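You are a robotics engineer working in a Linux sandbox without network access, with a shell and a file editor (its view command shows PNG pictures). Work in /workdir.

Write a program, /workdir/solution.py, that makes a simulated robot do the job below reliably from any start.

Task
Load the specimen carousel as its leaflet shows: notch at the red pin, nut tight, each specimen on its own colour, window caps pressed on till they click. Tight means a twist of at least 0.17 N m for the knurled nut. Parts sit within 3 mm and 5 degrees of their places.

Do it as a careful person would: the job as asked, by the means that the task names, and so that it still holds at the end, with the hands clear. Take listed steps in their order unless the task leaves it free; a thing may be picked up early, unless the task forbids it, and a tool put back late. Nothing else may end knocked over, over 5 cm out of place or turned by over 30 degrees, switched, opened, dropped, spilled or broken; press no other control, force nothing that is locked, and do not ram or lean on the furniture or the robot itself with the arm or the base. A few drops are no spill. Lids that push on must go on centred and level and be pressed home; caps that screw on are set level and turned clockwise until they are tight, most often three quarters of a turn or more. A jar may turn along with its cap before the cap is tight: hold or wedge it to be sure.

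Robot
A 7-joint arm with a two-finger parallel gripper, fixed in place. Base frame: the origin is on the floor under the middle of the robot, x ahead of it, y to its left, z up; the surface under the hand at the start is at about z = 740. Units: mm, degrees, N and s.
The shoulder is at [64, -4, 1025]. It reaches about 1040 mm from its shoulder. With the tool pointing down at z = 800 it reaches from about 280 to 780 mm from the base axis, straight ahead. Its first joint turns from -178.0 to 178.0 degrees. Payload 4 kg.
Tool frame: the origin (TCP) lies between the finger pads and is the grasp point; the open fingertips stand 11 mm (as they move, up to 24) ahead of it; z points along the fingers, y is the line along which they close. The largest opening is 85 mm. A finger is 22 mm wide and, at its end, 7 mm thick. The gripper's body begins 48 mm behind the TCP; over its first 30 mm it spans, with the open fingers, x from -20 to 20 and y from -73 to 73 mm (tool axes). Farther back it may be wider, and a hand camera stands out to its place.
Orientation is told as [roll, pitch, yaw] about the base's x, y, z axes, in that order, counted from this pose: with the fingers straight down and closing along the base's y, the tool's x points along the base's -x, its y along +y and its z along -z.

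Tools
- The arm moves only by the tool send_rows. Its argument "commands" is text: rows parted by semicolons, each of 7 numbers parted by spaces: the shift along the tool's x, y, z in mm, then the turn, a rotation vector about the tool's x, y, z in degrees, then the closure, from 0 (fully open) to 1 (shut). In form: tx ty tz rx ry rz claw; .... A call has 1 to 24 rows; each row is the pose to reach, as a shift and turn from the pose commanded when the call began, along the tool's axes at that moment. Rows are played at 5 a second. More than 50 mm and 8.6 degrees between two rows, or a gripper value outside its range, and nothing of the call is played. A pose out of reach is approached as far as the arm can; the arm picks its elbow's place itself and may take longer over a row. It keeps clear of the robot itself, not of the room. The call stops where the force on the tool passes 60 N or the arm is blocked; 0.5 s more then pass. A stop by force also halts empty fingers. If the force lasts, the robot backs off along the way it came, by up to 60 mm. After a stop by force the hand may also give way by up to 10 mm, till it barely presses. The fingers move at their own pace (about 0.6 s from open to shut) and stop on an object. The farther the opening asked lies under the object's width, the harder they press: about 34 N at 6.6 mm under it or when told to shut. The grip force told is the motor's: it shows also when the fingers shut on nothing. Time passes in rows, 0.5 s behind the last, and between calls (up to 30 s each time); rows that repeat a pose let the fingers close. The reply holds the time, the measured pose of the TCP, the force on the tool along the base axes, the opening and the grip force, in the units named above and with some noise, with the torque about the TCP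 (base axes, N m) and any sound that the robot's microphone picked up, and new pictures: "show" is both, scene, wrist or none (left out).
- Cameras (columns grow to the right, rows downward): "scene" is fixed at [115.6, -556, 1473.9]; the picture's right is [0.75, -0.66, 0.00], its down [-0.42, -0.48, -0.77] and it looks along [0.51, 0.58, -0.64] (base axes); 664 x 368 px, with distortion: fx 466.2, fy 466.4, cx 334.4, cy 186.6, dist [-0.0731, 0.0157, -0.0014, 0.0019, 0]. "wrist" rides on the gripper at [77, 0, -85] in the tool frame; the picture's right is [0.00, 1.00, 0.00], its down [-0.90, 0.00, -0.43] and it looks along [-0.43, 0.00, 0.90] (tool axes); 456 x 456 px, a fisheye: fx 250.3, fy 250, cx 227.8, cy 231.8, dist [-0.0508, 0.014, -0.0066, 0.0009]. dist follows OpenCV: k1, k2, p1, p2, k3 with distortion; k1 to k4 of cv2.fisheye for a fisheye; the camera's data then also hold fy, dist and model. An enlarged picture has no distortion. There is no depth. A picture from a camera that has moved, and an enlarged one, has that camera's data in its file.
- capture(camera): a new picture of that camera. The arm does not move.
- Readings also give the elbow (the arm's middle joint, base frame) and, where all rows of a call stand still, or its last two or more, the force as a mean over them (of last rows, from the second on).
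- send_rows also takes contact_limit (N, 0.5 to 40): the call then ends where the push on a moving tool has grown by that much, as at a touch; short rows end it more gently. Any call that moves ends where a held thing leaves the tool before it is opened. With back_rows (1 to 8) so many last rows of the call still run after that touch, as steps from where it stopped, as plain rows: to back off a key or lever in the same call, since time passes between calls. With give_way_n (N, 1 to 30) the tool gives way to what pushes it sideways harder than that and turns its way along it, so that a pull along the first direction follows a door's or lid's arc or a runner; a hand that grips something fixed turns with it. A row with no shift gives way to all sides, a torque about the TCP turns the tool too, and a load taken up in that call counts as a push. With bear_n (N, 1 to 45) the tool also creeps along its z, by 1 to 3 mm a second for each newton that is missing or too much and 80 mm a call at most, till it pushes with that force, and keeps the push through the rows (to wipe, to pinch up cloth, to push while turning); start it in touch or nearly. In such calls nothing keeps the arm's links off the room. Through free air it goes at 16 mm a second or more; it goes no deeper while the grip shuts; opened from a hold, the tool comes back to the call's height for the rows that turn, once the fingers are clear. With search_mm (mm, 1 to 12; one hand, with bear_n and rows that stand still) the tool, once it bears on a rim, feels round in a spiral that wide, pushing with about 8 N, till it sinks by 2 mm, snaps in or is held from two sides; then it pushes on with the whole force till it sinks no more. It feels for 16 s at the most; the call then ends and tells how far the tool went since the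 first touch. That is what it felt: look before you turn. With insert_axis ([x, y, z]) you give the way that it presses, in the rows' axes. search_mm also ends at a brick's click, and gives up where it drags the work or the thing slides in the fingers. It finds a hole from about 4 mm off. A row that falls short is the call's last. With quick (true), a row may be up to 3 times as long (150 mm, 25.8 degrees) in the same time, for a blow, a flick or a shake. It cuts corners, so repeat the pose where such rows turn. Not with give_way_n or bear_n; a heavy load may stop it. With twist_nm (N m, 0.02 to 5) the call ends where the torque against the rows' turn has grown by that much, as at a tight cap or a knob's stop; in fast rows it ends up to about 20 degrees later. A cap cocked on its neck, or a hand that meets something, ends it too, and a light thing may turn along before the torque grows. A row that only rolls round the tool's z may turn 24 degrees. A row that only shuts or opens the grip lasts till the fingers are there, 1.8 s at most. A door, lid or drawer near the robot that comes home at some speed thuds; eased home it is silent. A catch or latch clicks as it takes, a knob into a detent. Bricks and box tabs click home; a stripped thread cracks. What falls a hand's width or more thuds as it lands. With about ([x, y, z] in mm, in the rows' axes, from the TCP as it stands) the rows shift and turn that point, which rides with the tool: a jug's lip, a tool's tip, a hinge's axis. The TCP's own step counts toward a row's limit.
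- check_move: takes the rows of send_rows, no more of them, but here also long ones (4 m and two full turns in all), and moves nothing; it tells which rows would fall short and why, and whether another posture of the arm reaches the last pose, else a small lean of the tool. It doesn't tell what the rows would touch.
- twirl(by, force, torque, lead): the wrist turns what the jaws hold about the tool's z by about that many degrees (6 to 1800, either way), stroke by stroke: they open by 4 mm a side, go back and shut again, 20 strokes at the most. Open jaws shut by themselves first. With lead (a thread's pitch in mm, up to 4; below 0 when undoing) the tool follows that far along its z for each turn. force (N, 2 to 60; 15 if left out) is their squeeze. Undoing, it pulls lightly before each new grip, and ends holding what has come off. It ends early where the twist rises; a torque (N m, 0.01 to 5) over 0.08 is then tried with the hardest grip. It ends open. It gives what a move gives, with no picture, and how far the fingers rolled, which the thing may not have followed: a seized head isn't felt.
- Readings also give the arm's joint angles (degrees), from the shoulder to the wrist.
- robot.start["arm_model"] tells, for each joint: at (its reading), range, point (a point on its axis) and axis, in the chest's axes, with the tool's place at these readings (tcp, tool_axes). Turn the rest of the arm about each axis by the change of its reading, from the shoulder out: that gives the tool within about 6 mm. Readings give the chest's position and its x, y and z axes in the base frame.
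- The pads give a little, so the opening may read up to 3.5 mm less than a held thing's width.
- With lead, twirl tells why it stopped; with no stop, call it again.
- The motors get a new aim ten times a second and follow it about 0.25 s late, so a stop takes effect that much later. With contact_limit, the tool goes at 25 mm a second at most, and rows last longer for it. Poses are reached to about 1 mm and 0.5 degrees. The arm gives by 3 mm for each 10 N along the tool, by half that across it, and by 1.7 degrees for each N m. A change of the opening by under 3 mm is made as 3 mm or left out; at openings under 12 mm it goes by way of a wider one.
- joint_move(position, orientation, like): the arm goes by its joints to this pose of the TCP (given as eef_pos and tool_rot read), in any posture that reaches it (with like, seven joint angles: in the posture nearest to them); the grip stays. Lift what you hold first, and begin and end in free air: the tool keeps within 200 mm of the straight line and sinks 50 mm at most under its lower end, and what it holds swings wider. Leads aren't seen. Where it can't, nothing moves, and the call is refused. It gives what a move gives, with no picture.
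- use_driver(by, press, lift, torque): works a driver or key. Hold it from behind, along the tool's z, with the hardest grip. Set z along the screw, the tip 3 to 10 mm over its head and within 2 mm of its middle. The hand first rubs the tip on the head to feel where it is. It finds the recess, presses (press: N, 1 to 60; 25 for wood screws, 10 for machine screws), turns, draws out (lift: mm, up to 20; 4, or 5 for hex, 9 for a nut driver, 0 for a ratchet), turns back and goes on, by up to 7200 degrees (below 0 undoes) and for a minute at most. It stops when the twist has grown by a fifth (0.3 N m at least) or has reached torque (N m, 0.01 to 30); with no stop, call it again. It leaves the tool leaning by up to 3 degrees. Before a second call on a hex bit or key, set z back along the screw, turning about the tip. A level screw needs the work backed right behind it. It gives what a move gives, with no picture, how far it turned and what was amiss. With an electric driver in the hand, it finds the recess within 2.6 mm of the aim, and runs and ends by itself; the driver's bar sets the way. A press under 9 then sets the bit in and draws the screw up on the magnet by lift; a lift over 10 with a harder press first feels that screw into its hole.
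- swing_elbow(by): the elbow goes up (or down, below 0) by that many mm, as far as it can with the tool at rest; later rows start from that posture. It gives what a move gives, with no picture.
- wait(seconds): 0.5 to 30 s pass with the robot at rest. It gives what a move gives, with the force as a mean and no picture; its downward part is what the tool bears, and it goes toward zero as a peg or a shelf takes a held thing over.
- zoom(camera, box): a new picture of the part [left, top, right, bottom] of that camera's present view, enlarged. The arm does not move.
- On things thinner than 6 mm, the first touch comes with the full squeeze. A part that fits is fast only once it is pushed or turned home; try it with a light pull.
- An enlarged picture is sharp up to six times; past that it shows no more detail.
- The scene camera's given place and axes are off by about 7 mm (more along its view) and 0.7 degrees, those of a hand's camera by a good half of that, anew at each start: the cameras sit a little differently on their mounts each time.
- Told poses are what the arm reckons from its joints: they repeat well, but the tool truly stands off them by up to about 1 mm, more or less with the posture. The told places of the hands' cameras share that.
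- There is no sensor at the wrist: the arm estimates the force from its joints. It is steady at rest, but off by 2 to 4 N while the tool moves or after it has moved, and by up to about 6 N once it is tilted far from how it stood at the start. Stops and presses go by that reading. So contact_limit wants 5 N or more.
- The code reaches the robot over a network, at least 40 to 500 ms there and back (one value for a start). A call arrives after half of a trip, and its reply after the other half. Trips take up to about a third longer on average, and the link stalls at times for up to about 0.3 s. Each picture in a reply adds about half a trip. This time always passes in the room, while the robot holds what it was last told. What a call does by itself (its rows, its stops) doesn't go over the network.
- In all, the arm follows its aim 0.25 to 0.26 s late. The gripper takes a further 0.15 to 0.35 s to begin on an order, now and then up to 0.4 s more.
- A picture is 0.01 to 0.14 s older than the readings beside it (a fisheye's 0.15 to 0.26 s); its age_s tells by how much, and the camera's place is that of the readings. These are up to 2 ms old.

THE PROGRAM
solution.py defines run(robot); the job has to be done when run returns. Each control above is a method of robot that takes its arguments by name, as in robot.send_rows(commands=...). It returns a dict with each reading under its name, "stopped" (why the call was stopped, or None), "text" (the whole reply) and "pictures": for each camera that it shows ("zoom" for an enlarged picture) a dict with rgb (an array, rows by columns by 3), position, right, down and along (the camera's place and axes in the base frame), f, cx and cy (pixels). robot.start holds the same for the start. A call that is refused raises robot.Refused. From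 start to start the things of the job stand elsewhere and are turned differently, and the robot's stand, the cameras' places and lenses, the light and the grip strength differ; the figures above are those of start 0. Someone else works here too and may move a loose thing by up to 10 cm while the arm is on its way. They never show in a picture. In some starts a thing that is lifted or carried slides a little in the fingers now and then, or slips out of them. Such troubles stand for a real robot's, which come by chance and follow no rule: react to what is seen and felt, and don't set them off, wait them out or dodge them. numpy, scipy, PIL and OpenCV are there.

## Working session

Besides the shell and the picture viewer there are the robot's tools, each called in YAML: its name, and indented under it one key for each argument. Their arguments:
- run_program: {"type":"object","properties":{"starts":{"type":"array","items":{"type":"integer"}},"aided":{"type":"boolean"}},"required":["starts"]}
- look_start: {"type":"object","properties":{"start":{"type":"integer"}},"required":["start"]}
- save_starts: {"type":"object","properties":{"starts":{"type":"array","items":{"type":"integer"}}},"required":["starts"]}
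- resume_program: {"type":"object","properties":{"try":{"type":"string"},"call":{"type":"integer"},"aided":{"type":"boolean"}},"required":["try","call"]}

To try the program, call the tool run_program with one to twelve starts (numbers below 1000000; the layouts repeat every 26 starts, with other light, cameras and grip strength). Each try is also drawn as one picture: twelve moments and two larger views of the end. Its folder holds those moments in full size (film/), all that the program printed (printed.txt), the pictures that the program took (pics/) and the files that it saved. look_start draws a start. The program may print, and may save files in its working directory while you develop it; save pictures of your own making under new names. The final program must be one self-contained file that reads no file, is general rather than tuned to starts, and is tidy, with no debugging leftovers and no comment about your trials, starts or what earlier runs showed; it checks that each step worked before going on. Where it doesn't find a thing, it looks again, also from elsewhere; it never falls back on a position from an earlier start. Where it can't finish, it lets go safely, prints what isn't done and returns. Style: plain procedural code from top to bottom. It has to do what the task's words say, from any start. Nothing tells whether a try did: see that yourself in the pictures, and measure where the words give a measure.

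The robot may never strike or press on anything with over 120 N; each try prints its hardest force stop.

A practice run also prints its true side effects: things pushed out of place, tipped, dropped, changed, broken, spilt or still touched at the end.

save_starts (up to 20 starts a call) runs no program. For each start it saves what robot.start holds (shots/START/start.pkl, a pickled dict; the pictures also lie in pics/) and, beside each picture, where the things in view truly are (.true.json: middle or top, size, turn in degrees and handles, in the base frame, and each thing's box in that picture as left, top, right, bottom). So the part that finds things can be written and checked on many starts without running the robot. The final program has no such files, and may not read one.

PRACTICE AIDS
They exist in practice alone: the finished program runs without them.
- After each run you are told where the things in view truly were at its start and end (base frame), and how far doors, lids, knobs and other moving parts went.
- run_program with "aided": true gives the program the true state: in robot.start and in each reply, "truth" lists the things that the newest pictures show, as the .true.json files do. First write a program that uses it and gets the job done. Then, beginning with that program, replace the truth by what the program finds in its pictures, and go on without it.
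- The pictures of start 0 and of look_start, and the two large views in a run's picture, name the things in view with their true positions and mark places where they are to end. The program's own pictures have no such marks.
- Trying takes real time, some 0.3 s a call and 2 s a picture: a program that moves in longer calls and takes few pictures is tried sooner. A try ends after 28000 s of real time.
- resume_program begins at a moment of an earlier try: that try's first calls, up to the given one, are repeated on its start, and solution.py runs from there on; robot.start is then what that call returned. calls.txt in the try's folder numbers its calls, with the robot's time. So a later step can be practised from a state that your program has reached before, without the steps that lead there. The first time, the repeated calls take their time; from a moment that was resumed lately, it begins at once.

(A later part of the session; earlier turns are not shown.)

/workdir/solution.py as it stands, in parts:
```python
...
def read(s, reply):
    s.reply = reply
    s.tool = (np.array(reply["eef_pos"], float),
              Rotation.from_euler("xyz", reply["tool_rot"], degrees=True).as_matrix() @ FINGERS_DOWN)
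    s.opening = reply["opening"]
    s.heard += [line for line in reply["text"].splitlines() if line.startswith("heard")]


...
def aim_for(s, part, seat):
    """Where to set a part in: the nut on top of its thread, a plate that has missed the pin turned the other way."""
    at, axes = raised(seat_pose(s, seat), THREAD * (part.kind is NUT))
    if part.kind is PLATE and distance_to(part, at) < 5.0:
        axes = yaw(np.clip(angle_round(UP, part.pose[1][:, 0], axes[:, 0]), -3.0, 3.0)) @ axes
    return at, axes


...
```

```bash
cd /workdir && python dev/build.py
python - <<'E'
import ast,re
src=open('/workdir/solution.py').read(); t=ast.parse(src)
print(len(src.splitlines()), max(map(len,src.splitlines())))
print([w for w in ('_D.','inject','INJECT','pickle','open(','truth','time.') if w in src])
names=[n.name for n in t.body if isinstance(n,ast.FunctionDef)]
print('dups',[n for n in set(names) if names.count(n)>1],'unused',[n for n in names if len(re.findall(r'\b'+n+r'\b',src))<2])
consts=set(re.findall(r'\b[A-Z][A-Z_]{2,}\b',src)); print([c for c in consts if len(re.findall(r'\b'+c+r'\b',src))<2])
E
python -m pyflakes solution.py 2>&1 | head; cat src/c_map.py src/d_cam.py
```

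```text
1720 120
[]
dups [] unused []
['MORPH_CLOSE', 'TCP', 'INTER_AREA', 'MORPH_ELLIPSE', 'RETR_CCOMP', 'INTER_LINEAR', 'TM_CCORR', 'MORPH_OPEN', 'CHAIN_APPROX_SIMPLE']
python3.13: No module named pyflakes
# ---------------------------------------------------------------- keeping clear

def drum(pose, x, y, radius, bottom, top):
    return outward(pose, np.vstack([ring(radius, bottom), ring(radius, top)]) + [x, y, 0])


def brick(pose, x, y, half_x, half_y, bottom, top):
    return outward(pose, [(x + i * half_x, y + j * half_y, z) for i in (-1, 1) for j in (-1, 1) for z in (bottom, top)])


def part_solids(kind, pose):
    return [drum(pose, *piece) for piece in kind.body]


def fixture_solids(s):
    """The corners of each convex piece that stands on the board: red pin, stand, fences and holders."""
    fences = [(69.5, 0, 4.5, 26), (-69.5, 0, 4.5, 26), (0, 49.5, 26, 4.5), (0, -49.5, 26, 4.5)]
    return ([drum(s.stand, 58.5, 0, 4, 14, 40), drum(s.stand, 0, 0, 4, 28, 59), drum(s.stand, 0, 0, 18, 14, 28),
             brick(s.stand, 0, 0, 65, 45, 0, 14)] + [brick(s.stand, *fence, 0, 12) for fence in fences]
            + [drum(s.board, x, y, 6, 0, 8) for x, y in HOLDERS])


def beyond_board(points):
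    """How far points of the board's frame lie outside its edge."""
    return (np.abs(points[..., :2]) - BOARD_HALF).max(axis=-1)


def all_but(s, part):
    return [other for other in s.parts if other is not part]


def relief(s, parts):
    """A map, 1 mm to the cell, of how high the fixtures and these parts stand over the board's top."""
    heights = np.clip((MAP_X[:, None] - s.leaflets + 3) * 1.9 - BOARD_THICK, -BOARD_THICK, 260).astype(np.float32)
    solids = [solid for part in parts for solid in part_solids(part.kind, part.pose)]
    for solid in [brick(s.board, 0, 0, *BOARD_HALF, -BOARD_THICK, 0)] + fixture_solids(s) + solids:
        points = inward(s.board, solid)
        hull = cv2.convexHull(np.round((points[:, 1::-1] - [MAP_Y[0], MAP_X[0]]) * 8).astype(np.int32))
        inside = cv2.fillConvexPoly(np.zeros(heights.shape, np.uint8), hull, 1, shift=3) > 0
        heights[inside] = np.maximum(heights[inside], points[:, 2].max())
    return heights


def grown(heights, margin):
    return cv2.dilate(heights, disc(margin)) + margin


def fingertip(width):
    """How far the fingertips stand ahead of the TCP at an opening."""
    return np.sqrt(57.15 ** 2 - (width / 2 - 5.7) ** 2) - 33.15


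def hand_points(width):
    """Points all over the fingers, the gripper, its camera and the wrist, in the tool's frame."""
    tip, half = fingertip(width), width / 2
    boxes = [((-11, half, tip - 38), (11, half + 7, tip), 4.0),
             ((-7, half + 7, tip - 38), (7, half + 13.5, tip - 6), 5.0),
             ((-14, 0, tip - 62), (14, half + 35, tip - 38), 9.0),
             ((-19.5, 0, -102), (19.5, 75, tip - 62), 13.0),
             ((-53, 0, -125), (99, 22, -83), 15.0),
             ((-40, 0, -170), (80, 46, -125), 24.0),
             ((-45, 0, -320), (45, 45, -170), 32.0)]
    points = []
    for low, high, spacing in boxes:
        ticks = [np.linspace(a, b, int((b - a) / spacing) + 2) for a, b in zip(low, high)]
        grid = np.stack(np.meshgrid(*ticks), -1).reshape(-1, 3)
        points.append(grid[((grid == low) & (grid != 0) | (grid == high)).any(axis=1)])
    return np.vstack([np.vstack(points) * [1, side, 1] for side in (-1, 1)])


def under(heights, points):
    """What a map, or each of several maps, holds under points of the board's frame."""
    i = np.clip(points[..., 0] - MAP_X[0] + 0.5, 0, len(MAP_X) - 1).astype(int)
    j = np.clip(points[..., 1] - MAP_Y[0] + 0.5, 0, len(MAP_Y) - 1).astype(int)
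    return heights[..., i, j]


def headroom(s, heights, cloud, tools):
    """For a stack of tool poses, how far the cloud's points stay above the map."""
    points = cloud @ (tools[1].transpose(0, 2, 1) @ s.board[1]) + inward(s.board, tools[0])[:, None]
    return (points[..., 2] - under(heights, points)).min(axis=-1)


def stacked(poses):
    return np.array([pose[0] for pose in poses]), np.array([pose[1] for pose in poses])


def roomy_relief(s):
    """The map with room to spare, also for parts that have not been seen."""
    return np.maximum(grown(relief(s, all_but(s, s.held)), 12), 28.0)


def ground_track(s, a, b):
    """Evenly spaced points from a to b; with a load in hand they keep off the stand as far as they can."""
    def track(via):
        corners = np.array([a, [*via[:2], (a[2] + b[2]) / 2], b])
        along = np.r_[0, np.linalg.norm(np.diff(corners, axis=0), axis=1).cumsum()]
        return np.array([np.interp(np.linspace(0, along[-1], 101), along, values) for values in corners.T]).T

    def cost(points):
        over = np.clip((115 - np.linalg.norm((points - s.stand[0])[:, :2], axis=1)) / 40, 0, 1)
        return np.linalg.norm(np.diff(points, axis=0), axis=1).sum() * (1 + 5 * over.mean())

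    vias = [(*polar(radius, angle), 0) for radius in (110, 140, 170) for angle in range(0, 360, 15)]
    vias = [outward(s.board, via) for via in vias if s.held and via[0] < 60]
    return min([track(via) for via in [(a + b) / 2] + vias], key=cost)


def route(s, goal):
    """Rows to a pose that rise only where, and as far as, the hand and its load need to stay well clear."""
    load = part_solids(s.held.kind, inverse(s.held.hold)) if s.held else []
    widths = [s.opening] if s.held else np.linspace(s.opening, 85.0 * (1.0 - s.claw), 3)
    cloud = np.vstack([hand_points(width) for width in widths] + load)
    track = ground_track(s, s.aim[0], goal[0])
    length = np.linalg.norm(np.diff(track, axis=0), axis=1).sum()
    count = 4 * max(int(length / (25.0 if s.held else 40.0)) + 1, len(between(s, s.aim, goal)))
    poses = [within_reach(s, (track[round(100 * k / count)], axes))
             for k, (_, axes) in enumerate([s.aim] + between(s, s.aim, goal, count=count))]
    lifts = maximum_filter1d(np.maximum(-headroom(s, roomy_relief(s), cloud, stacked(poses)), 0.0), 9)
    rows = [within_reach(s, raised(pose, lift)) for pose, lift in zip(poses[::4], lifts[::4])]
    return between(s, s.aim, rows[0], 25.0) + rows + between(s, rows[-1], goal, 25.0) + [goal]


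def withdraw(s):
    """Go up and away from the leaflets, easing the wrist off its end stop, and swing to an easy posture."""
    height = REST_Z - s.board[0][2]
    for _ in range(6):
        (x, y, _), roll = inward(s.board, s.aim[0]), s.reply["joint angles"][6]
        axes = s.aim[1] @ yaw(40.0 * np.sign(roll) * (abs(roll) > 165))
        top, back = [(outward(s.board, [ahead, y, height]), axes) for ahead in (x, min(x, -100.0))]
        if glide(s, [within_reach(s, pose) for pose in between(s, s.aim, top) + between(s, top, back)]):
            break
    if s.tool[0][2] > REST_Z - 100:
        swing_to(s, (outward(s.board, [-200, 0, height]), tool_axes(bearing(s.board[1][:, 0]), 10)))


def straighten(s):
    """The elbow and the wrist drift as the hand turns; set them right before a joint runs out of range."""
    _, _, swing, _, twist, _, _ = np.abs(s.reply["joint angles"])
    if twist > 125:
        withdraw(s)
    elif swing > 50:
        read(s, s.robot.swing_elbow(by=300))
        s.aim = s.tool


def grips(s, kind):
    return abs(s.opening - kind.width + 1.0) < 3.5


def travel(s, goal):
    """Bring the tool, and what it holds, to a pose. True if both arrived."""
    for _ in range(2):
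        if not s.held:
            straighten(s)
        arrived = glide(s, route(s, goal))
        if s.held and not grips(s, s.held.kind):
            return False
        if arrived:
            return True
        withdraw(s)
    return False

# ---------------------------------------------------------------- cameras

def make_view(s, picture, on_hand=True):
    axes = Rotation.from_matrix(np.array([picture["right"], picture["down"], picture["along"]]).T).as_matrix()
    return SimpleNamespace(
        rgb=picture["rgb"], told=(np.array(picture["position"], float), axes), on_hand=on_hand,
        f=np.array([picture["f"], picture.get("fy", picture["f"])]), centre=np.array([picture["cx"], picture["cy"]]),
        model=picture.get("model"), dist=picture.get("dist"), tool=s.tool, opening=s.opening,
        hidden=None, smooth=None, maps=None)


def eye(s, view):
    """The camera's pose, with the hand camera's mounting error taken out."""
    return chain(view.told, s.mount) if view.on_hand else view.told


def to_pixels(view, local):
    depth = np.maximum(local[..., 2:], 1e-3)
    flat = local[..., :2] / depth
    r = np.linalg.norm(flat, axis=-1, keepdims=True) + 1e-9
    if view.model == "fisheye":
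        t = np.arctan(r)
        flat = flat / r * t * np.polyval([*view.dist[::-1], 1.0], t * t)
    elif view.model:
        flat = flat * np.polyval([view.dist[1], view.dist[0], 1.0], np.minimum(r * r, 1.5))
    return flat * view.f + view.centre


def project(s, view, points):
    return to_pixels(view, inward(eye(s, view), points))


def sample(image, pixels):
    """Interpolated values of an image at an (n, m, 2) array of pixels; 0 outside."""
    return cv2.remap(image, np.clip(pixels, -9, 3e4).astype(np.float32), None, cv2.INTER_LINEAR)


def disc(radius):
    return cv2.getStructuringElement(cv2.MORPH_ELLIPSE, (2 * radius + 1,) * 2)


def covered(s, view, solids):
    """The pixels that convex solids cover, with a little to spare."""
    mask = np.zeros(view.rgb.shape[:2], np.uint8)
    for solid in solids:
        pixels = np.clip(project(s, view, solid), -9999, 9999)
        cv2.fillConvexPoly(mask, cv2.convexHull(pixels.round().astype(np.int32)), 1)
    return cv2.dilate(mask, disc(4)) > 0


def hide(s, view, solids):
    """Mark a picture's border, and what the solids cover in it, as not to be used."""
    view.hidden = np.pad(covered(s, view, solids)[5:-5, 5:-5], 5, constant_values=True)
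    return view


def finger_solids(view):
    tip = fingertip(view.opening)
    return [brick(view.tool, 0, side * (view.opening / 2 + 7), 11, 7, tip - 45, tip) for side in (-1, 1)]


def zoom_box(s, middle, half):
    size = np.array(s.wrist.rgb.shape[1::-1])
    middle = np.clip(middle, half, size - half)
    box = [int(v) for v in (*(middle - half), *(middle + half))]
    view = make_view(s, s.robot.zoom(camera="wrist", box=box)["pictures"]["zoom"])
    return hide(s, view, finger_solids(view))


def look(s, point, radius):
    """An enlarged hand camera picture of a ball round a point."""
    local = inward(chain(chain(s.tool, (CAMERA_AT, CAMERA_AXES)), s.mount), point)
    half = int(np.clip(s.wrist.f[0] * radius / np.linalg.norm(local), 38, 125))
    return zoom_box(s, to_pixels(s.wrist, local), half)


def greenness(rgb):
    return 2 * rgb[..., 1] / (rgb[..., 0] + rgb[..., 2] + 1)


def rough_board(s, views):
    """Match the dark board and the coloured table round it. Gives the board's pose."""
    step = 5.0
    xs, ys = np.arange(-700, 1300, step), np.arange(-1200, 1200, step)
    grid = np.stack(np.meshgrid(xs, ys, [TABLE_Z + BOARD_THICK], indexing="ij"), -1)[:, :, 0]
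    dark, green = np.zeros((2, len(xs), len(ys)), np.float32)
    for view in views:
        flat = sample(view.rgb, project(s, view, grid)).astype(np.float32)
        tint = greenness(flat)
        grey = np.ptp(flat, axis=2) < 0.25 * flat.max(axis=2)
        green = np.maximum(green, tint > 1.16)
        dark = np.maximum(dark, grey & (tint < 1.1) & (flat[..., 1] > 35) & (flat[..., 1] < 135))
    offsets = np.stack(np.meshgrid(*[np.arange(-400, 401, step)] * 2, indexing="ij"), -1)
    best = (-np.inf, None)
    for angle in np.arange(-90, 90, 1.5):
        outside = beyond_board(offsets @ yaw(angle)[:2, :2])
        inner, rim = outside < 0, (outside >= 0) & (outside < 30)
        template = (inner / inner.sum() - rim / rim.sum()).astype(np.float32) / 2
        scores = cv2.matchTemplate(dark - green, template, cv2.TM_CCORR)
        i, j = np.unravel_index(scores.argmax(), scores.shape)
        if scores[i, j] > best[0]:
            middle = grid[i, j] + [400, 400, 0]
            facing = angle if abs(wrap(angle - bearing(middle))) < 90 else wrap(angle + 180)
            best = (scores[i, j], (middle, yaw(facing)))
    return best[1]
```

```bash
cd /workdir && cat src/f_find.py
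```

```text
# ---------------------------------------------------------------- finding things

def paint_gaps(rgb, names):
    """How unlike each named paint the colours are; light and shade count for little."""
    own = np.log(np.asarray(rgb, np.float32) + 12)
    gaps = []
    for name in names:
        gap = own - np.log(np.float32(PAINTS[name]) + 12)
        gaps.append(np.sqrt(np.maximum((gap ** 2).sum(axis=-1) - 0.9 * gap.sum(axis=-1) ** 2 / 3, 0)))
    return np.stack(gaps, -1)


def board_points(s, view, z):
    """For each pixel of an enlarged picture, where its ray meets the height z of the board's frame."""
    camera = chain(inverse(s.board), eye(s, view))
    pixels = np.stack(np.meshgrid(*map(np.arange, view.rgb.shape[1::-1])), -1)
    rays = np.dstack([(pixels - view.centre) / view.f, np.ones(pixels.shape[:2])]) @ camera[1].T
    return camera[0] + rays * (z - camera[0][2]) / np.minimum(rays[..., 2:], -0.05)


def measure_light(s, views):
    """The gain that gives the board its known grey."""
    greys = [view.rgb[beyond_board(board_points(s, view, 0.0)) < 0] for view in views]
    s.gain = np.float32(PAINTS["board"] / np.median(np.vstack(greys), axis=0))


def paints_of(s, view):
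    """The name of the nearest paint for each pixel. The board and the table tell how the picture was exposed."""
    rgb, on_board = cv2.GaussianBlur(view.rgb, (0, 0), 1.0) * s.gain, beyond_board(board_points(s, view, 0.0)) < 0
    ratios = rgb[..., 1] / np.where(on_board, PAINTS["board"][1], PAINTS["table"][1])
    exposure = np.median(np.append(ratios[on_board | (greenness(rgb) > 1.16)], 1.0))
    return np.array(list(PAINTS))[paint_gaps(rgb / exposure, PAINTS).argmin(axis=2)]


def leaflet_foot(s, views):
    """For each y of the map, the x up to which the bare table shows before the leaflets."""
    xs, ys = np.arange(BOARD_HALF[0], 240.0), np.arange(-BOARD_HALF[1], BOARD_HALF[1])
    grid = outward(s.board, np.stack(np.meshgrid(xs, ys, [-BOARD_THICK], indexing="ij"), -1)[:, :, 0])
    bare = np.any([greenness(sample(view.rgb * s.gain, project(s, view, grid))) > 1.15 for view in views], axis=0)
    bare = cv2.morphologyEx(np.uint8(bare), cv2.MORPH_OPEN, np.ones((3, 45)))
    foot = np.where(bare, xs[:, None], xs[0]).max(axis=0)
    return np.interp(MAP_Y, ys, cv2.erode(cv2.dilate(foot[None], np.ones((1, 51))), np.ones((1, 91)))[0])


def table_top(points, paints):
    """The part of a picture that shows the table or what is on it."""
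    bare = cv2.erode(np.uint8((paints == "table") | (beyond_board(points) < 0)), disc(5))
    if bare.any():
        cv2.fillConvexPoly(bare, cv2.convexHull(cv2.findNonZero(bare)), 1)
    return bare > 0


def find_spots(s, views, known):
    """What shows on the board and the table besides fixtures and known parts, largest first; shadows included."""
    fixtures, spots = fixture_solids(s), []
    explained = fixtures[:2] + [solid for part in known for solid in part_solids(part.kind, part.pose)]
    for view in views:
        points, paints = board_points(s, view, 6.0), paints_of(s, view)
        pale, dark = np.isin(paints, ["white", "steel"]), paints == "black"
        shown = ~np.isin(paints, ["table", "board"]) & ~(covered(s, view, fixtures) & (pale | dark))
        shown &= ~(covered(s, view, [brick(s.board, *LABEL, 0, 0)]) & pale)
        shown &= ~covered(s, view, explained)
        shown &= ~view.hidden & (points[..., 0] < np.interp(points[..., 1], MAP_Y, s.leaflets) - 8)
        shown &= table_top(points, paints)
        coloured = shown & ~dark
        shown = cv2.morphologyEx(shown.astype(np.uint8), cv2.MORPH_CLOSE, disc(2))
        for contour in cv2.findContours(shown, cv2.RETR_CCOMP, cv2.CHAIN_APPROX_SIMPLE)[0]:
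            if cv2.contourArea(contour) < 2500:
                cv2.drawContours(shown, [contour], 0, 1, -1)
        size = cv2.GaussianBlur(cv2.distanceTransform(shown, cv2.DIST_L2, 5), (0, 0), 1.5)
        for i, j in np.argwhere((size > 3.0) & (size == cv2.dilate(size, disc(6)))):
            middle = outward(s.board, points[i, j])
            radius = size[i, j] * inward(eye(s, view), middle)[2] / view.f[0]
            half = int(size[i, j])
            dull = coloured[max(i - half, 0):i + half, max(j - half, 0):j + half].mean() < 0.15
            if radius > 6.0 or not dull:
                spots.append(SimpleNamespace(at=middle, radius=radius, faint=dull or radius < 4))
    kept = []
    for spot in sorted(spots, key=lambda spot: -spot.radius):
        if all(np.linalg.norm(spot.at - other.at) > other.radius + 6 for other in kept):
            kept.append(spot)
    return kept


def recognise(s, kinds, near, views):
    """Kinds and poses that explain the edges near a point, as (merit, share, kind, pose), the best first."""
    results = []
    for kind in kinds:
        ranked = []
        for axes in kind.turns:
            pose = pose_about(kind, near, axes)
            score = 0.0
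            for view in views:
                _, pixels, normals, lengths, scale = outline(s, view, kind.shape, pose)
                if len(pixels):
                    score += best_shift(view, pixels, normals, lengths, kind.span * scale.mean())[0]
            ranked.append((score, pose))
        best = sorted(ranked, key=lambda entry: -entry[0])[:12 if kind is PLATE else 5]
        play = [6, 6, 6, 10, 10, 10]
        poses = [fit(s, kind.shape, pose, views, play, span=kind.span) for _, pose in ranked[:2] + best]
        poses += [fit(s, kind.shape, upside_down(kind, pose), views, play) for pose in poses if kind is not PLATE]
        for pose in poses:
            found, share = match(s, kind.shape, pose, views)
            results.append((merit(found, share), share, kind, pose))
    return sorted(results, key=lambda entry: -entry[0])


def tones_of(s, views, kind, pose):
    """How unlike each of its kind's colours a part looks. Bare brass shows its colour only where the light falls."""
    body = drum(pose, 0, 0, 0.45 * kind.width, *kind.band)
    pixels = np.vstack([view.rgb[covered(s, view, [body])] for view in views])
    return np.percentile(paint_gaps(pixels * s.gain, kind.colours), 8 if "brass" in kind.colours else 35, axis=0)


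def ring_pixels(s, views, pose, radius, z):
    """The colours that the pictures show along a ring round a pose's axis."""
    return np.vstack([sample(view.rgb, project(s, view, outward(pose, ring(radius, z)))[None])[0] for view in views])


def specimen_contrast(s, views, pose):
    """How much the middle of a mount's top face stands out from its rim; None if no picture shows that face."""
    facing = [view for view in views if angle_between(unit(inward(pose, eye(s, view)[0])), UP) < 65]
    if not facing:
        return None
    middle, rim = [np.log(np.median(ring_pixels(s, facing, pose, r, MOUNT.height), axis=0) + 12) for r in (2.0, 9.5)]
    return np.linalg.norm(middle - rim)


def right_way_up(s, views, pose):
    """A mount's outline is the same both ways up: its top is the end that carries the specimen."""
    choices = [pose, upside_down(MOUNT, pose)]
    contrasts = [specimen_contrast(s, views, choice) for choice in choices]
    return choices[np.argmax([0.35 if contrast is None else contrast for contrast in contrasts])]


def height_over_floor(s, kind, pose):
    """How far a part's lowest point is above the board or table under its middle."""
    floor = -BOARD_THICK * (beyond_board(inward(s.board, middle_of(kind, pose))) > 0)
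    return inward(s.board, np.vstack(part_solids(kind, pose)))[:, 2].min() - floor


def at_rest(s, views, kind, pose):
    """A pose that is nearly square on the board or table, made exactly so."""
    square = 90.0 * round(tilt_of(pose) / 90)
    axis = pose[1][:, 2]
    correction = turn(unit(np.cross(UP, axis) + 1e-9) * (square - tilt_of(pose)))
    level = pose_about(kind, middle_of(kind, pose), correction @ pose[1])
    lift = height_over_floor(s, kind, level)
    if abs(square - tilt_of(pose)) > 8 or abs(lift) > 2.5:
        return pose
    return fit(s, kind.shape, raised(level, -lift), views, [3, 3, 0, 0, 0, 5], (6, 4, 4))


def could_rest(s, kind, pose):
    """Whether a part can be at a pose: not in the air, and not inside something else, such as a socket."""
    corners = inward(s.board, np.vstack(part_solids(kind, pose)))
    if (corners[:, 2] + BOARD_THICK * (beyond_board(corners) > -3)).min() < -4.0:
        return False
    points = outward(pose, kind.filling)
    on_board = inward(s.board, points)
    buried = on_board[:, 2] < under(relief(s, []), on_board) - 1.0
    if seated_tubes(s):
        buried |= within(seated_tubes(s), inward(s.carousel, points), 0.3)
    return buried.mean() < 0.15 and (on_board[:, 2] - under(grown(relief(s, s.parts), 1), on_board)).min() < 3.0


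def identify(s, kinds, near, views):
    """The part that the pictures show near a point, or None."""
    for worth, share, kind, pose in recognise(s, kinds, near, views):
        if share > 0.7 and worth > 8.0:
            pose = at_rest(s, views, kind, right_way_up(s, views, pose) if kind is MOUNT else pose)
            tones = tones_of(s, views, kind, pose)
            if tones.min() < 0.4 and could_rest(s, kind, pose):
                return SimpleNamespace(kind=kind, pose=pose, tones=tones, hold=None, gap=None, seated=False)
    return None
```

run_program:
  starts: [78,82,85,88,92,93,95,97,98,101,102,103]

```text
start 78: the program ran to its end; ended at 984 s after 398 calls; force stops 0; side effects: none; picture: runs/034_start78/film.png
truly, at the start (base frame, mm): carousel plate middle [704.0, 265.0, 762.0], turned -65.0 degrees; polished mount middle [538.0, 178.0, 761.0], turned 94.0 degrees; polished mount middle [585.0, 197.0, 761.0], turned 151.0 degrees; polished mount middle [577.0, 305.0, 761.0], turned -90.0 degrees; tall stub middle [589.0, -298.0, 749.0], turned 36.0 degrees; tall stub middle [745.0, 52.0, 761.0], turned 23.0 degrees; tall stub middle [508.0, -190.0, 749.0], turned 45.0 degrees; tall stub middle [626.0, -146.0, 761.0], turned -4.0 degrees; tall stub middle [504.0, -227.0, 749.0], turned -170.0 degrees; tall stub middle [723.0, -62.0, 761.0], turned 18.0 degrees; knurled nut middle [746.0, 96.0, 760.0], turned -159.0 degrees; window cap middle [770.0, 0.0, 762.0], turned 66.0 degrees; window cap middle [752.0, -138.0, 762.0], turned 79.0 degrees; window cap middle [727.0, -205.0, 762.0], turned -90.0 degrees; loading stand middle [652.0, 50.0, 781.0], turned -90.0 degrees; carousel kit board middle [652.0, 50.0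, 750.0], turned -90.0 degrees
truly, at the end (base frame, mm): carousel plate middle [653.0, 49.0, 790.0], turned -90.0 degrees; polished mount middle [612.0, 49.0, 794.0], turned 79.0 degrees; polished mount middle [673.0, 15.0, 794.0], turned 126.0 degrees; polished mount middle [673.0, 84.0, 794.0], turned -115.0 degrees; tall stub middle [619.0, 15.0, 795.0], turned -12.0 degrees; tall stub middle [641.0, 3.0, 795.0], turned 17.0 degrees; tall stub middle [694.0, 38.0, 795.0], turned -46.0 degrees; tall stub middle [694.0, 60.0, 795.0], turned -93.0 degrees; tall stub middle [641.0, 96.0, 795.0], turned -156.0 degrees; tall stub middle [619.0, 83.0, 795.0], turned 77.0 degrees; knurled nut middle [653.0, 49.0, 809.0], turned -1.0 degrees; window cap middle [673.0, 84.0, 795.0], turned -10.0 degrees; window cap middle [673.0, 15.0, 795.0], turned 160.0 degrees; window cap middle [613.0, 49.0, 795.0], turned -26.0 degrees; loading stand middle [653.0, 49.0, 781.0], turned -90.0 degrees; carousel kit board middle [652.0, 50.0, 750.0], turned -90.0 degrees
The carousel is loaded.

start 82: the program ran to its end; ended at 1093 s after 428 calls; force stops 0; side effects: none; picture: runs/034_start82/film.png
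truly, at the start (base frame, mm): carousel plate middle [704.0, 165.0, 762.0], turned -65.0 degrees; polished mount middle [528.0, 80.0, 761.0], turned 153.0 degrees; polished mount middle [500.0, 128.0, 749.0], turned 49.0 degrees; polished mount middle [577.0, 205.0, 761.0], turned -90.0 degrees; tall stub middle [631.0, -400.0, 749.0], turned -46.0 degrees; tall stub middle [736.0, -133.0, 761.0], turned 27.0 degrees; tall stub middle [506.0, -331.0, 749.0], turned -46.0 degrees; tall stub middle [586.0, -303.0, 761.0], turned 97.0 degrees; tall stub middle [525.0, -369.0, 749.0], turned 80.0 degrees; tall stub middle [658.0, -159.0, 761.0], turned -54.0 degrees; knurled nut middle [660.0, 53.0, 760.0], turned 124.0 degrees; window cap middle [772.0, -179.0, 762.0], turned 38.0 degrees; window cap middle [770.0, -296.0, 762.0], turned 119.0 degrees; window cap middle [739.0, -379.0, 750.0], turned -11.0 degrees; loading stand middle [652.0, -50.0, 781.0], turned -90.0 degrees; carousel kit board middle [652.0, -50.0, 750.0], turned -90.0 degrees
truly, at the end (base frame, mm): carousel plate middle [653.0, -51.0, 790.0], turned -90.0 degrees; polished mount middle [613.0, -51.0, 794.0], turned 138.0 degrees; polished mount middle [672.0, -85.0, 794.0], turned 38.0 degrees; polished mount middle [673.0, -16.0, 794.0], turned -80.0 degrees; tall stub middle [619.0, -85.0, 795.0], turned -72.0 degrees; tall stub middle [640.0, -97.0, 795.0], turned 32.0 degrees; tall stub middle [694.0, -62.0, 795.0], turned -136.0 degrees; tall stub middle [695.0, -40.0, 795.0], turned 86.0 degrees; tall stub middle [641.0, -4.0, 795.0], turned 109.0 degrees; tall stub middle [619.0, -17.0, 795.0], turned 22.0 degrees; knurled nut middle [652.0, -51.0, 809.0], turned 163.0 degrees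; window cap middle [673.0, -16.0, 795.0], turned 77.0 degrees; window cap middle [673.0, -86.0, 795.0], turned 123.0 degrees; window cap middle [613.0, -50.0, 795.0], turned 28.0 degrees; loading stand middle [652.0, -51.0, 781.0], turned -90.0 degrees; carousel kit board middle [652.0, -50.0, 750.0], turned -90.0 degrees
The carousel is loaded.

start 85: the program ran to its end; ended at 1307 s after 537 calls; force stops 0; side effects: none; picture: runs/034_start85/film.png
truly, at the start (base frame, mm): carousel plate middle [685.0, -310.0, 762.0], turned -110.0 degrees; polished mount middle [578.0, -238.0, 761.0], turned -135.0 degrees; polished mount middle [528.0, -248.0, 761.0], turned 54.0 degrees; polished mount middle [624.0, -192.0, 761.0], turned -135.0 degrees; tall stub middle [214.0, -580.0, 761.0], turned -102.0 degrees; tall stub middle [470.0, -542.0, 761.0], turned 74.0 degrees; tall stub middle [221.0, -633.0, 749.0], turned -74.0 degrees; tall stub middle [273.0, -601.0, 761.0], turned -56.0 degrees; tall stub middle [321.0, -478.0, 761.0], turned -110.0 degrees; tall stub middle [581.0, -512.0, 761.0], turned -25.0 degrees; knurled nut middle [635.0, -430.0, 760.0], turned 163.0 degrees; window cap middle [511.0, -561.0, 762.0], turned -119.0 degrees; window cap middle [434.0, -597.0, 762.0], turned -45.0 degrees; window cap middle [319.0, -702.0, 757.0], turned -123.0 degrees; loading stand middle [496.0, -426.0, 781.0], turned -135.0 degrees; carousel kit board middle [496.0, -426.0, 750.0], turned -135.0 degrees
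truly, at the end (base frame, mm): carousel plate middle [497.0, -426.0, 790.0], turned -137.0 degrees; polished mount middle [470.0, -396.0, 794.0], turned -152.0 degrees; polished mount middle [486.0, -465.0, 794.0], turned 32.0 degrees; polished mount middle [536.0, -417.0, 794.0], turned -157.0 degrees; tall stub middle [449.0, -425.0, 795.0], turned -130.0 degrees; tall stub middle [455.0, -449.0, 795.0], turned 81.0 degrees; tall stub middle [518.0, -464.0, 795.0], turned -10.0 degrees; tall stub middle [534.0, -449.0, 795.0], turned 121.0 degrees; tall stub middle [522.0, -385.0, 795.0], turned -103.0 degrees; tall stub middle [499.0, -378.0, 795.0], turned 144.0 degrees; knurled nut middle [497.0, -426.0, 809.0], turned 48.0 degrees; window cap middle [536.0, -417.0, 795.0], turned 51.0 degrees; window cap middle [486.0, -464.0, 795.0], turned 38.0 degrees; window cap middle [470.0, -397.0, 795.0], turned -24.0 degrees; loading stand middle [497.0, -426.0, 781.0], turned -135.0 degrees; carousel kit board middle [496.0, -426.0, 750.0], turned -135.0 degrees
The carousel is loaded.

start 88: the program ran to its end; ended at 935 s after 376 calls; force stops 0; side effects: none; picture: runs/034_start88/film.png
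truly, at the start (base frame, mm): carousel plate middle [685.0, -310.0, 762.0], turned -110.0 degrees; polished mount middle [578.0, -238.0, 761.0], turned -135.0 degrees; polished mount middle [532.0, -284.0, 761.0], turned -135.0 degrees; polished mount middle [624.0, -192.0, 761.0], turned -135.0 degrees; tall stub middle [222.0, -612.0, 749.0], turned 40.0 degrees; tall stub middle [440.0, -467.0, 761.0], turned -83.0 degrees; tall stub middle [274.0, -554.0, 761.0], turned -28.0 degrees; tall stub middle [241.0, -424.0, 749.0], turned -116.0 degrees; tall stub middle [334.0, -521.0, 761.0], turned 29.0 degrees; tall stub middle [542.0, -547.0, 761.0], turned 94.0 degrees; knurled nut middle [633.0, -445.0, 760.0], turned -152.0 degrees; window cap middle [476.0, -530.0, 762.0], turned -81.0 degrees; window cap middle [456.0, -612.0, 762.0], turned -28.0 degrees; window cap middle [369.0, -659.0, 762.0], turned -135.0 degrees; loading stand middle [496.0, -426.0, 781.0], turned -135.0 degrees; carousel kit board middle [496.0, -426.0, 750.0], turned -135.0 degrees
truly, at the end (base frame, mm): carousel plate middle [496.0, -426.0, 790.0], turned -136.0 degrees; polished mount middle [468.0, -397.0, 794.0], turned -156.0 degrees; polished mount middle [485.0, -464.0, 794.0], turned -157.0 degrees; polished mount middle [535.0, -417.0, 794.0], turned -153.0 degrees; tall stub middle [449.0, -425.0, 795.0], turned 74.0 degrees; tall stub middle [454.0, -449.0, 795.0], turned 165.0 degrees; tall stub middle [517.0, -464.0, 795.0], turned 55.0 degrees; tall stub middle [533.0, -448.0, 795.0], turned -133.0 degrees; tall stub middle [522.0, -385.0, 795.0], turned 43.0 degrees; tall stub middle [498.0, -378.0, 795.0], turned 157.0 degrees; knurled nut middle [496.0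, -426.0, 809.0], turned 178.0 degrees; window cap middle [485.0, -464.0, 795.0], turned -3.0 degrees; window cap middle [535.0, -417.0, 795.0], turned -89.0 degrees; window cap middle [469.0, -397.0, 795.0], turned -117.0 degrees; loading stand middle [496.0, -426.0, 781.0], turned -135.0 degrees; carousel kit board middle [496.0, -426.0, 750.0], turned -135.0 degrees
The carousel is loaded.

start 92: the program ran to its end; ended at 1424 s after 505 calls; force stops 0; side effects: none; picture: runs/034_start92/film.png
truly, at the start (base frame, mm): carousel plate middle [704.0, 265.0, 762.0], turned -65.0 degrees; polished mount middle [577.0, 240.0, 761.0], turned -90.0 degrees; polished mount middle [541.0, 191.0, 761.0], turned -78.0 degrees; polished mount middle [504.0, 340.0, 749.0], turned -166.0 degrees; tall stub middle [585.0, -251.0, 761.0], turned 70.0 degrees; tall stub middle [499.0, -87.0, 746.0], turned -110.0 degrees; tall stub middle [483.0, -236.0, 749.0], turned -77.0 degrees; tall stub middle [534.0, -191.0, 761.0], turned 63.0 degrees; tall stub middle [537.0, -93.0, 761.0], turned 156.0 degrees; tall stub middle [757.0, 129.0, 761.0], turned -118.0 degrees; knurled nut middle [757.0, 71.0, 760.0], turned 48.0 degrees; window cap middle [763.0, -4.0, 762.0], turned -178.0 degrees; window cap middle [727.0, -135.0, 762.0], turned -90.0 degrees; window cap middle [703.0, -188.0, 762.0], turned 110.0 degrees; loading stand middle [652.0, 50.0, 781.0], turned -90.0 degrees; carousel kit board middle [652.0, 50.0, 750.0], turned -90.0 degrees
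truly, at the end (base frame, mm): carousel plate middle [653.0, 50.0, 790.0], turned -90.0 degrees; polished mount middle [613.0, 51.0, 794.0], turned -111.0 degrees; polished mount middle [673.0, 15.0, 794.0], turned -103.0 degrees; polished mount middle [673.0, 85.0, 794.0], turned -162.0 degrees; tall stub middle [619.0, 16.0, 795.0], turned 35.0 degrees; tall stub middle [640.0, 4.0, 795.0], turned -137.0 degrees; tall stub middle [695.0, 39.0, 795.0], turned 7.0 degrees; tall stub middle [695.0, 61.0, 795.0], turned 48.0 degrees; tall stub middle [641.0, 97.0, 795.0], turned -165.0 degrees; tall stub middle [619.0, 84.0, 795.0], turned -66.0 degrees; knurled nut middle [653.0, 50.0, 809.0], turned 32.0 degrees; window cap middle [673.0, 85.0, 795.0], turned 115.0 degrees; window cap middle [673.0, 15.0, 795.0], turned -19.0 degrees; window cap middle [613.0, 50.0, 795.0], turned 168.0 degrees; loading stand middle [653.0, 50.0, 781.0], turned -90.0 degrees; carousel kit board middle [652.0, 50.0, 750.0], turned -90.0 degrees
The carousel is loaded.

start 93: the program ran to its end; ended at 1024 s after 407 calls; force stops 0; side effects: none; picture: runs/034_start93/film.png
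truly, at the start (base frame, mm): carousel plate middle [704.0, 365.0, 762.0], turned -65.0 degrees; polished mount middle [505.0, 331.0, 754.0], turned 12.0 degrees; polished mount middle [577.0, 275.0, 761.0], turned -90.0 degrees; polished mount middle [505.0, 281.0, 754.0], turned -57.0 degrees; tall stub middle [615.0, -178.0, 749.0], turned -53.0 degrees; tall stub middle [819.0, 126.0, 749.0], turned 106.0 degrees; tall stub middle [498.0, -90.0, 746.0], turned -88.0 degrees; tall stub middle [550.0, -64.0, 761.0], turned 85.0 degrees; tall stub middle [557.0, -120.0, 761.0], turned 145.0 degrees; tall stub middle [742.0, 242.0, 761.0], turned -170.0 degrees; knurled nut middle [659.0, 240.0, 760.0], turned 23.0 degrees; window cap middle [766.0, 52.0, 762.0], turned -93.0 degrees; window cap middle [727.0, -35.0, 762.0], turned -90.0 degrees; window cap middle [771.0, -156.0, 762.0], turned -25.0 degrees
truly, at the end (base frame, mm): carousel plate middle [652.0, 150.0, 790.0], turned -91.0 degrees; polished mount middle [612.0, 151.0, 794.0], turned -156.0 degrees; polished mount middle [672.0, 115.0, 794.0], turned -156.0 degrees; polished mount middle [673.0, 185.0, 794.0], turned 143.0 degrees; tall stub middle [618.0, 117.0, 795.0], turned 112.0 degrees; tall stub middle [640.0, 104.0, 795.0], turned 90.0 degrees; tall stub middle [694.0, 139.0, 795.0], turned 24.0 degrees; tall stub middle [694.0, 161.0, 795.0], turned 80.0 degrees; tall stub middle [640.0, 197.0, 795.0], turned 165.0 degrees; tall stub middle [619.0, 185.0, 795.0], turned -131.0 degrees; knurled nut middle [652.0, 150.0, 809.0], turned 81.0 degrees; window cap middle [673.0, 185.0, 795.0], turned 7.0 degrees; window cap middle [672.0, 116.0, 795.0], turned -11.0 degrees; window cap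 middle [612.0, 151.0, 795.0], turned -14.0 degrees; loading stand middle [652.0, 150.0, 781.0], turned -91.0 degrees; carousel kit board middle [652.0, 150.0, 750.0], turned -90.0 degrees
The carousel is loaded.

start 95: the program ran to its end; ended at 1007 s after 397 calls; force stops 0; side effects: none; picture: runs/034_start95/film.png
truly, at the start (base frame, mm): carousel plate middle [685.0, -310.0, 762.0], turned -110.0 degrees; polished mount middle [573.0, -138.0, 749.0], turned -54.0 degrees; polished mount middle [487.0, -215.0, 749.0], turned -42.0 degrees; polished mount middle [624.0, -192.0, 761.0], turned -135.0 degrees; tall stub middle [264.0, -442.0, 749.0], turned 11.0 degrees; tall stub middle [528.0, -557.0, 761.0], turned 71.0 degrees; tall stub middle [237.0, -620.0, 749.0], turned -77.0 degrees; tall stub middle [251.0, -652.0, 749.0], turned 94.0 degrees; tall stub middle [255.0, -516.0, 761.0], turned 69.0 degrees; tall stub middle [366.0, -508.0, 761.0], turned -169.0 degrees; knurled nut middle [629.0, -438.0, 760.0], turned -103.0 degrees; window cap middle [486.0, -571.0, 762.0], turned -134.0 degrees; window cap middle [391.0, -668.0, 762.0], turned 52.0 degrees; window cap middle [348.0, -714.0, 762.0], turned -93.0 degrees; loading stand middle [496.0, -426.0, 781.0], turned -135.0 degrees; carousel kit board middle [496.0, -426.0, 750.0], turned -135.0 degrees
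truly, at the end (base frame, mm): carousel plate middle [497.0, -426.0, 790.0], turned -136.0 degrees; polished mount middle [470.0, -398.0, 794.0], turned -55.0 degrees; polished mount middle [486.0, -465.0, 794.0], turned -58.0 degrees; polished mount middle [536.0, -416.0, 794.0], turned -156.0 degrees; tall stub middle [449.0, -426.0, 795.0], turned -40.0 degrees; tall stub middle [455.0, -450.0, 795.0], turned 73.0 degrees; tall stub middle [519.0, -464.0, 795.0], turned 97.0 degrees; tall stub middle [534.0, -448.0, 795.0], turned 58.0 degrees; tall stub middle [522.0, -385.0, 795.0], turned 100.0 degrees; tall stub middle [498.0, -378.0, 795.0], turned -89.0 degrees; knurled nut middle [497.0, -426.0, 809.0], turned -129.0 degrees; window cap middle [536.0, -416.0, 795.0], turned 162.0 degrees; window cap middle [486.0, -465.0, 795.0], turned 47.0 degrees; window cap middle [469.0, -398.0, 795.0], turned -69.0 degrees; loading stand middle [497.0, -426.0, 781.0], turned -135.0 degrees; carousel kit board middle [496.0, -426.0, 750.0], turned -135.0 degrees
The carousel is loaded.

start 97: the program ran to its end; ended at 1209 s after 513 calls; force stops 0; side effects: none; picture: runs/034_start97/film.png
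truly, at the start (base frame, mm): carousel plate middle [704.0, 215.0, 762.0], turned -65.0 degrees; polished mount middle [504.0, 225.0, 749.0], turned 96.0 degrees; polished mount middle [562.0, 139.0, 761.0], turned -170.0 degrees; polished mount middle [577.0, 255.0, 761.0], turned -90.0 degrees; tall stub middle [528.0, -277.0, 761.0], turned -64.0 degrees; tall stub middle [619.0, -145.0, 761.0], turned -4.0 degrees; tall stub middle [481.0, -261.0, 749.0], turned -173.0 degrees; tall stub middle [480.0, -186.0, 749.0], turned 7.0 degrees; tall stub middle [623.0, -196.0, 761.0], turned 94.0 degrees; tall stub middle [542.0, -149.0, 761.0], turned -27.0 degrees; knurled nut middle [701.0, 81.0, 760.0], turned -26.0 degrees; window cap middle [703.0, -110.0, 762.0], turned -9.0 degrees; window cap middle [727.0, -185.0, 762.0], turned -90.0 degrees; window cap middle [751.0, -321.0, 757.0], turned -23.0 degrees
truly, at the end (base frame, mm): carousel plate middle [652.0, 0.0, 790.0], turned -91.0 degrees; polished mount middle [612.0, 0.0, 794.0], turned 94.0 degrees; polished mount middle [671.0, -35.0, 794.0], turned 172.0 degrees; polished mount middle [673.0, 34.0, 794.0], turned -112.0 degrees; tall stub middle [617.0, -34.0, 795.0], turned -95.0 degrees; tall stub middle [639.0, -47.0, 795.0], turned 11.0 degrees; tall stub middle [694.0, -12.0, 795.0], turned -85.0 degrees; tall stub middle [694.0, 10.0, 795.0], turned -4.0 degrees; tall stub middle [640.0, 46.0, 795.0], turned 47.0 degrees; tall stub middle [619.0, 34.0, 795.0], turned 47.0 degrees; knurled nut middle [653.0, 0.0, 809.0], turned -50.0 degrees; window cap middle [673.0, 34.0, 795.0], turned -93.0 degrees; window cap middle [671.0, -35.0, 795.0], turned -6.0 degrees; window cap middle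 [612.0, 0.0, 795.0], turned 83.0 degrees; loading stand middle [653.0, 0.0, 781.0], turned -90.0 degrees; carousel kit board middle [652.0, 0.0, 750.0], turned -90.0 degrees
The carousel is loaded.

start 98: the program ran to its end; ended at 1238 s after 437 calls; force stops 0; side effects: none; picture: runs/034_start98/film.png
truly, at the start (base frame, mm): carousel plate middle [704.0, 265.0, 762.0], turned -65.0 degrees; polished mount middle [577.0, 240.0, 761.0], turned -90.0 degrees; polished mount middle [502.0, 234.0, 749.0], turned -20.0 degrees; polished mount middle [577.0, 305.0, 761.0], turned -90.0 degrees; tall stub middle [488.0, -171.0, 749.0], turned 31.0 degrees; tall stub middle [823.0, 74.0, 749.0], turned -71.0 degrees; tall stub middle [548.0, -222.0, 761.0], turned 93.0 degrees; tall stub middle [459.0, -214.0, 749.0], turned 179.0 degrees; tall stub middle [575.0, -110.0, 761.0], turned 51.0 degrees; tall stub middle [724.0, 148.0, 761.0], turned 45.0 degrees; knurled nut middle [763.0, 142.0, 760.0], turned -131.0 degrees; window cap middle [775.0, -58.0, 762.0], turned 67.0 degrees; window cap middle [722.0, -147.0, 762.0], turned -87.0 degrees; window cap middle [731.0, -270.0, 758.0], turned -157.0 degrees; loading stand middle [652.0, 50.0, 781.0], turned -90.0 degrees; carousel kit board middle [652.0, 50.0, 750.0], turned -90.0 degrees
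truly, at the end (base frame, mm): carousel plate middle [653.0, 49.0, 790.0], turned -90.0 degrees; polished mount middle [613.0, 49.0, 794.0], turned -110.0 degrees; polished mount middle [673.0, 15.0, 794.0], turned -26.0 degrees; polished mount middle [673.0, 84.0, 794.0], turned -116.0 degrees; tall stub middle [619.0, 15.0, 795.0], turned -9.0 degrees; tall stub middle [640.0, 3.0, 795.0], turned -77.0 degrees; tall stub middle [694.0, 38.0, 795.0], turned 153.0 degrees; tall stub middle [695.0, 60.0, 795.0], turned -141.0 degrees; tall stub middle [641.0, 96.0, 795.0], turned 61.0 degrees; tall stub middle [619.0, 83.0, 795.0], turned 95.0 degrees; knurled nut middle [652.0, 50.0, 809.0], turned -156.0 degrees; window cap middle [673.0, 84.0, 795.0], turned 7.0 degrees; window cap middle [673.0, 15.0, 795.0], turned 3.0 degrees; window cap middle [613.0, 49.0, 795.0], turned -18.0 degrees; loading stand middle [652.0, 50.0, 781.0], turned -90.0 degrees; carousel kit board middle [652.0, 50.0, 750.0], turned -90.0 degrees
The carousel is loaded.

start 101: the program ran to its end; ended at 1434 s after 511 calls; force stops 0; side effects: none; picture: runs/034_start101/film.png
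truly, at the start (base frame, mm): carousel plate middle [704.0, 215.0, 762.0], turned -65.0 degrees; polished mount middle [577.0, 190.0, 761.0], turned -90.0 degrees; polished mount middle [486.0, 127.0, 752.0], turned -87.0 degrees; polished mount middle [502.0, 313.0, 749.0], turned 18.0 degrees; tall stub middle [627.0, -264.0, 761.0], turned 72.0 degrees; tall stub middle [806.0, -117.0, 746.0], turned 77.0 degrees; tall stub middle [578.0, -281.0, 761.0], turned -60.0 degrees; tall stub middle [631.0, -201.0, 761.0], turned -14.0 degrees; tall stub middle [548.0, -166.0, 761.0], turned 141.0 degrees; tall stub middle [499.0, -120.0, 749.0], turned -133.0 degrees; knurled nut middle [655.0, 99.0, 760.0], turned -36.0 degrees; window cap middle [752.0, -60.0, 762.0], turned 99.0 degrees; window cap middle [748.0, -186.0, 762.0], turned 82.0 degrees; window cap middle [739.0, -243.0, 762.0], turned 84.0 degrees; loading stand middle [652.0, 0.0, 781.0], turned -90.0 degrees; carousel kit board middle [652.0, 0.0, 750.0], turned -90.0 degrees
truly, at the end (base frame, mm): carousel plate middle [652.0, 0.0, 790.0], turned -91.0 degrees; polished mount middle [613.0, 0.0, 794.0], turned -111.0 degrees; polished mount middle [672.0, -35.0, 794.0], turned -88.0 degrees; polished mount middle [673.0, 34.0, 794.0], turned 17.0 degrees; tall stub middle [618.0, -34.0, 795.0], turned 37.0 degrees; tall stub middle [639.0, -46.0, 795.0], turned -107.0 degrees; tall stub middle [694.0, -12.0, 795.0], turned 4.0 degrees; tall stub middle [694.0, 10.0, 795.0], turned -96.0 degrees; tall stub middle [641.0, 46.0, 795.0], turned 165.0 degrees; tall stub middle [619.0, 34.0, 795.0], turned -59.0 degrees; knurled nut middle [652.0, 0.0, 809.0], turned 107.0 degrees; window cap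 middle [673.0, 34.0, 795.0], turned 28.0 degrees; window cap middle [672.0, -35.0, 795.0], turned 164.0 degrees; window cap middle [612.0, 0.0, 795.0], turned 162.0 degrees; loading stand middle [652.0, 0.0, 781.0], turned -90.0 degrees; carousel kit board middle [652.0, 0.0, 750.0], turned -90.0 degrees
The carousel is loaded.

start 102: the program ran to its end; ended at 938 s after 379 calls; force stops 0; side effects: none; picture: runs/034_start102/film.png
truly, at the start (base frame, mm): carousel plate middle [704.0, 215.0, 762.0], turned -65.0 degrees; polished mount middle [528.0, 149.0, 761.0], turned -118.0 degrees; polished mount middle [577.0, 125.0, 761.0], turned -90.0 degrees; polished mount middle [503.0, 282.0, 754.0], turned 25.0 degrees; tall stub middle [638.0, -334.0, 749.0], turned 69.0 degrees; tall stub middle [817.0, -150.0, 749.0], turned 49.0 degrees; tall stub middle [545.0, -330.0, 749.0], turned 114.0 degrees; tall stub middle [472.0, -178.0, 749.0], turned -178.0 degrees; tall stub middle [601.0, -192.0, 761.0], turned -88.0 degrees; tall stub middle [777.0, 99.0, 761.0], turned -146.0 degrees; knurled nut middle [722.0, 100.0, 760.0], turned -90.0 degrees; window cap middle [729.0, -103.0, 762.0], turned 146.0 degrees; window cap middle [709.0, -171.0, 762.0], turned -124.0 degrees; window cap middle [739.0, -320.0, 758.0], turned 154.0 degrees; loading stand middle [652.0, 0.0, 781.0], turned -90.0 degrees; carousel kit board middle [652.0, 0.0, 750.0], turned -90.0 degrees
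truly, at the end (base frame, mm): carousel plate middle [653.0, 0.0, 790.0], turned -90.0 degrees; polished mount middle [613.0, 0.0, 794.0], turned -133.0 degrees; polished mount middle [672.0, -34.0, 794.0], turned -135.0 degrees; polished mount middle [673.0, 35.0, 794.0], turned -129.0 degrees; tall stub middle [618.0, -33.0, 795.0], turned 19.0 degrees; tall stub middle [640.0, -46.0, 795.0], turned 54.0 degrees; tall stub middle [694.0, -11.0, 795.0], turned -106.0 degrees; tall stub middle [694.0, 11.0, 795.0], turned 167.0 degrees; tall stub middle [641.0, 47.0, 795.0], turned -68.0 degrees; tall stub middle [619.0, 34.0, 795.0], turned -96.0 degrees; knurled nut middle [653.0, 0.0, 809.0], turned 51.0 degrees; window cap middle [673.0, 35.0, 795.0], turned 81.0 degrees; window cap middle [673.0, -34.0, 795.0], turned -39.0 degrees; window cap middle [613.0, 1.0, 795.0], turned -95.0 degrees; loading stand middle [653.0, 0.0, 781.0], turned -90.0 degrees; carousel kit board middle [652.0, 0.0, 750.0], turned -90.0 degrees
The carousel is loaded.

start 103: the program ran to its end; ended at 852 s after 351 calls; force stops 0; side effects: none; picture: runs/034_start103/film.png
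truly, at the start (base frame, mm): carousel plate middle [685.0, -310.0, 762.0], turned -110.0 degrees; polished mount middle [600.0, -111.0, 749.0], turned -161.0 degrees; polished mount middle [553.0, -279.0, 761.0], turned -177.0 degrees; polished mount middle [624.0, -192.0, 761.0], turned -135.0 degrees; tall stub middle [245.0, -595.0, 761.0], turned -69.0 degrees; tall stub middle [545.0, -613.0, 749.0], turned -127.0 degrees; tall stub middle [252.0, -492.0, 761.0], turned 65.0 degrees; tall stub middle [237.0, -652.0, 749.0], turned 120.0 degrees; tall stub middle [306.0, -592.0, 761.0], turned 150.0 degrees; tall stub middle [426.0, -535.0, 761.0], turned -83.0 degrees; knurled nut middle [578.0, -368.0, 760.0], turned 50.0 degrees; window cap middle [468.0, -581.0, 762.0], turned 83.0 degrees; window cap middle [382.0, -622.0, 762.0], turned 139.0 degrees; window cap middle [409.0, -680.0, 762.0], turned -50.0 degrees
truly, at the end (base frame, mm): carousel plate middle [496.0, -426.0, 790.0], turned -136.0 degrees; polished mount middle [468.0, -398.0, 794.0], turned -162.0 degrees; polished mount middle [485.0, -465.0, 794.0], turned 162.0 degrees; polished mount middle [536.0, -417.0, 794.0], turned -131.0 degrees; tall stub middle [449.0, -426.0, 795.0], turned -99.0 degrees; tall stub middle [454.0, -450.0, 795.0], turned -128.0 degrees; tall stub middle [517.0, -464.0, 795.0], turned 149.0 degrees; tall stub middle [533.0, -449.0, 795.0], turned 114.0 degrees; tall stub middle [521.0, -386.0, 795.0], turned 169.0 degrees; tall stub middle [498.0, -379.0, 795.0], turned -20.0 degrees; knurled nut middle [496.0, -426.0, 809.0], turned -50.0 degrees; window cap middle [535.0, -417.0, 795.0], turned 22.0 degrees; window cap middle [469.0, -398.0, 795.0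], turned -157.0 degrees; window cap middle [485.0, -465.0, 795.0], turned -56.0 degrees; loading stand middle [496.0, -426.0, 781.0], turned -135.0 degrees; carousel kit board middle [496.0, -426.0, 750.0], turned -135.0 degrees
The carousel is loaded.
```

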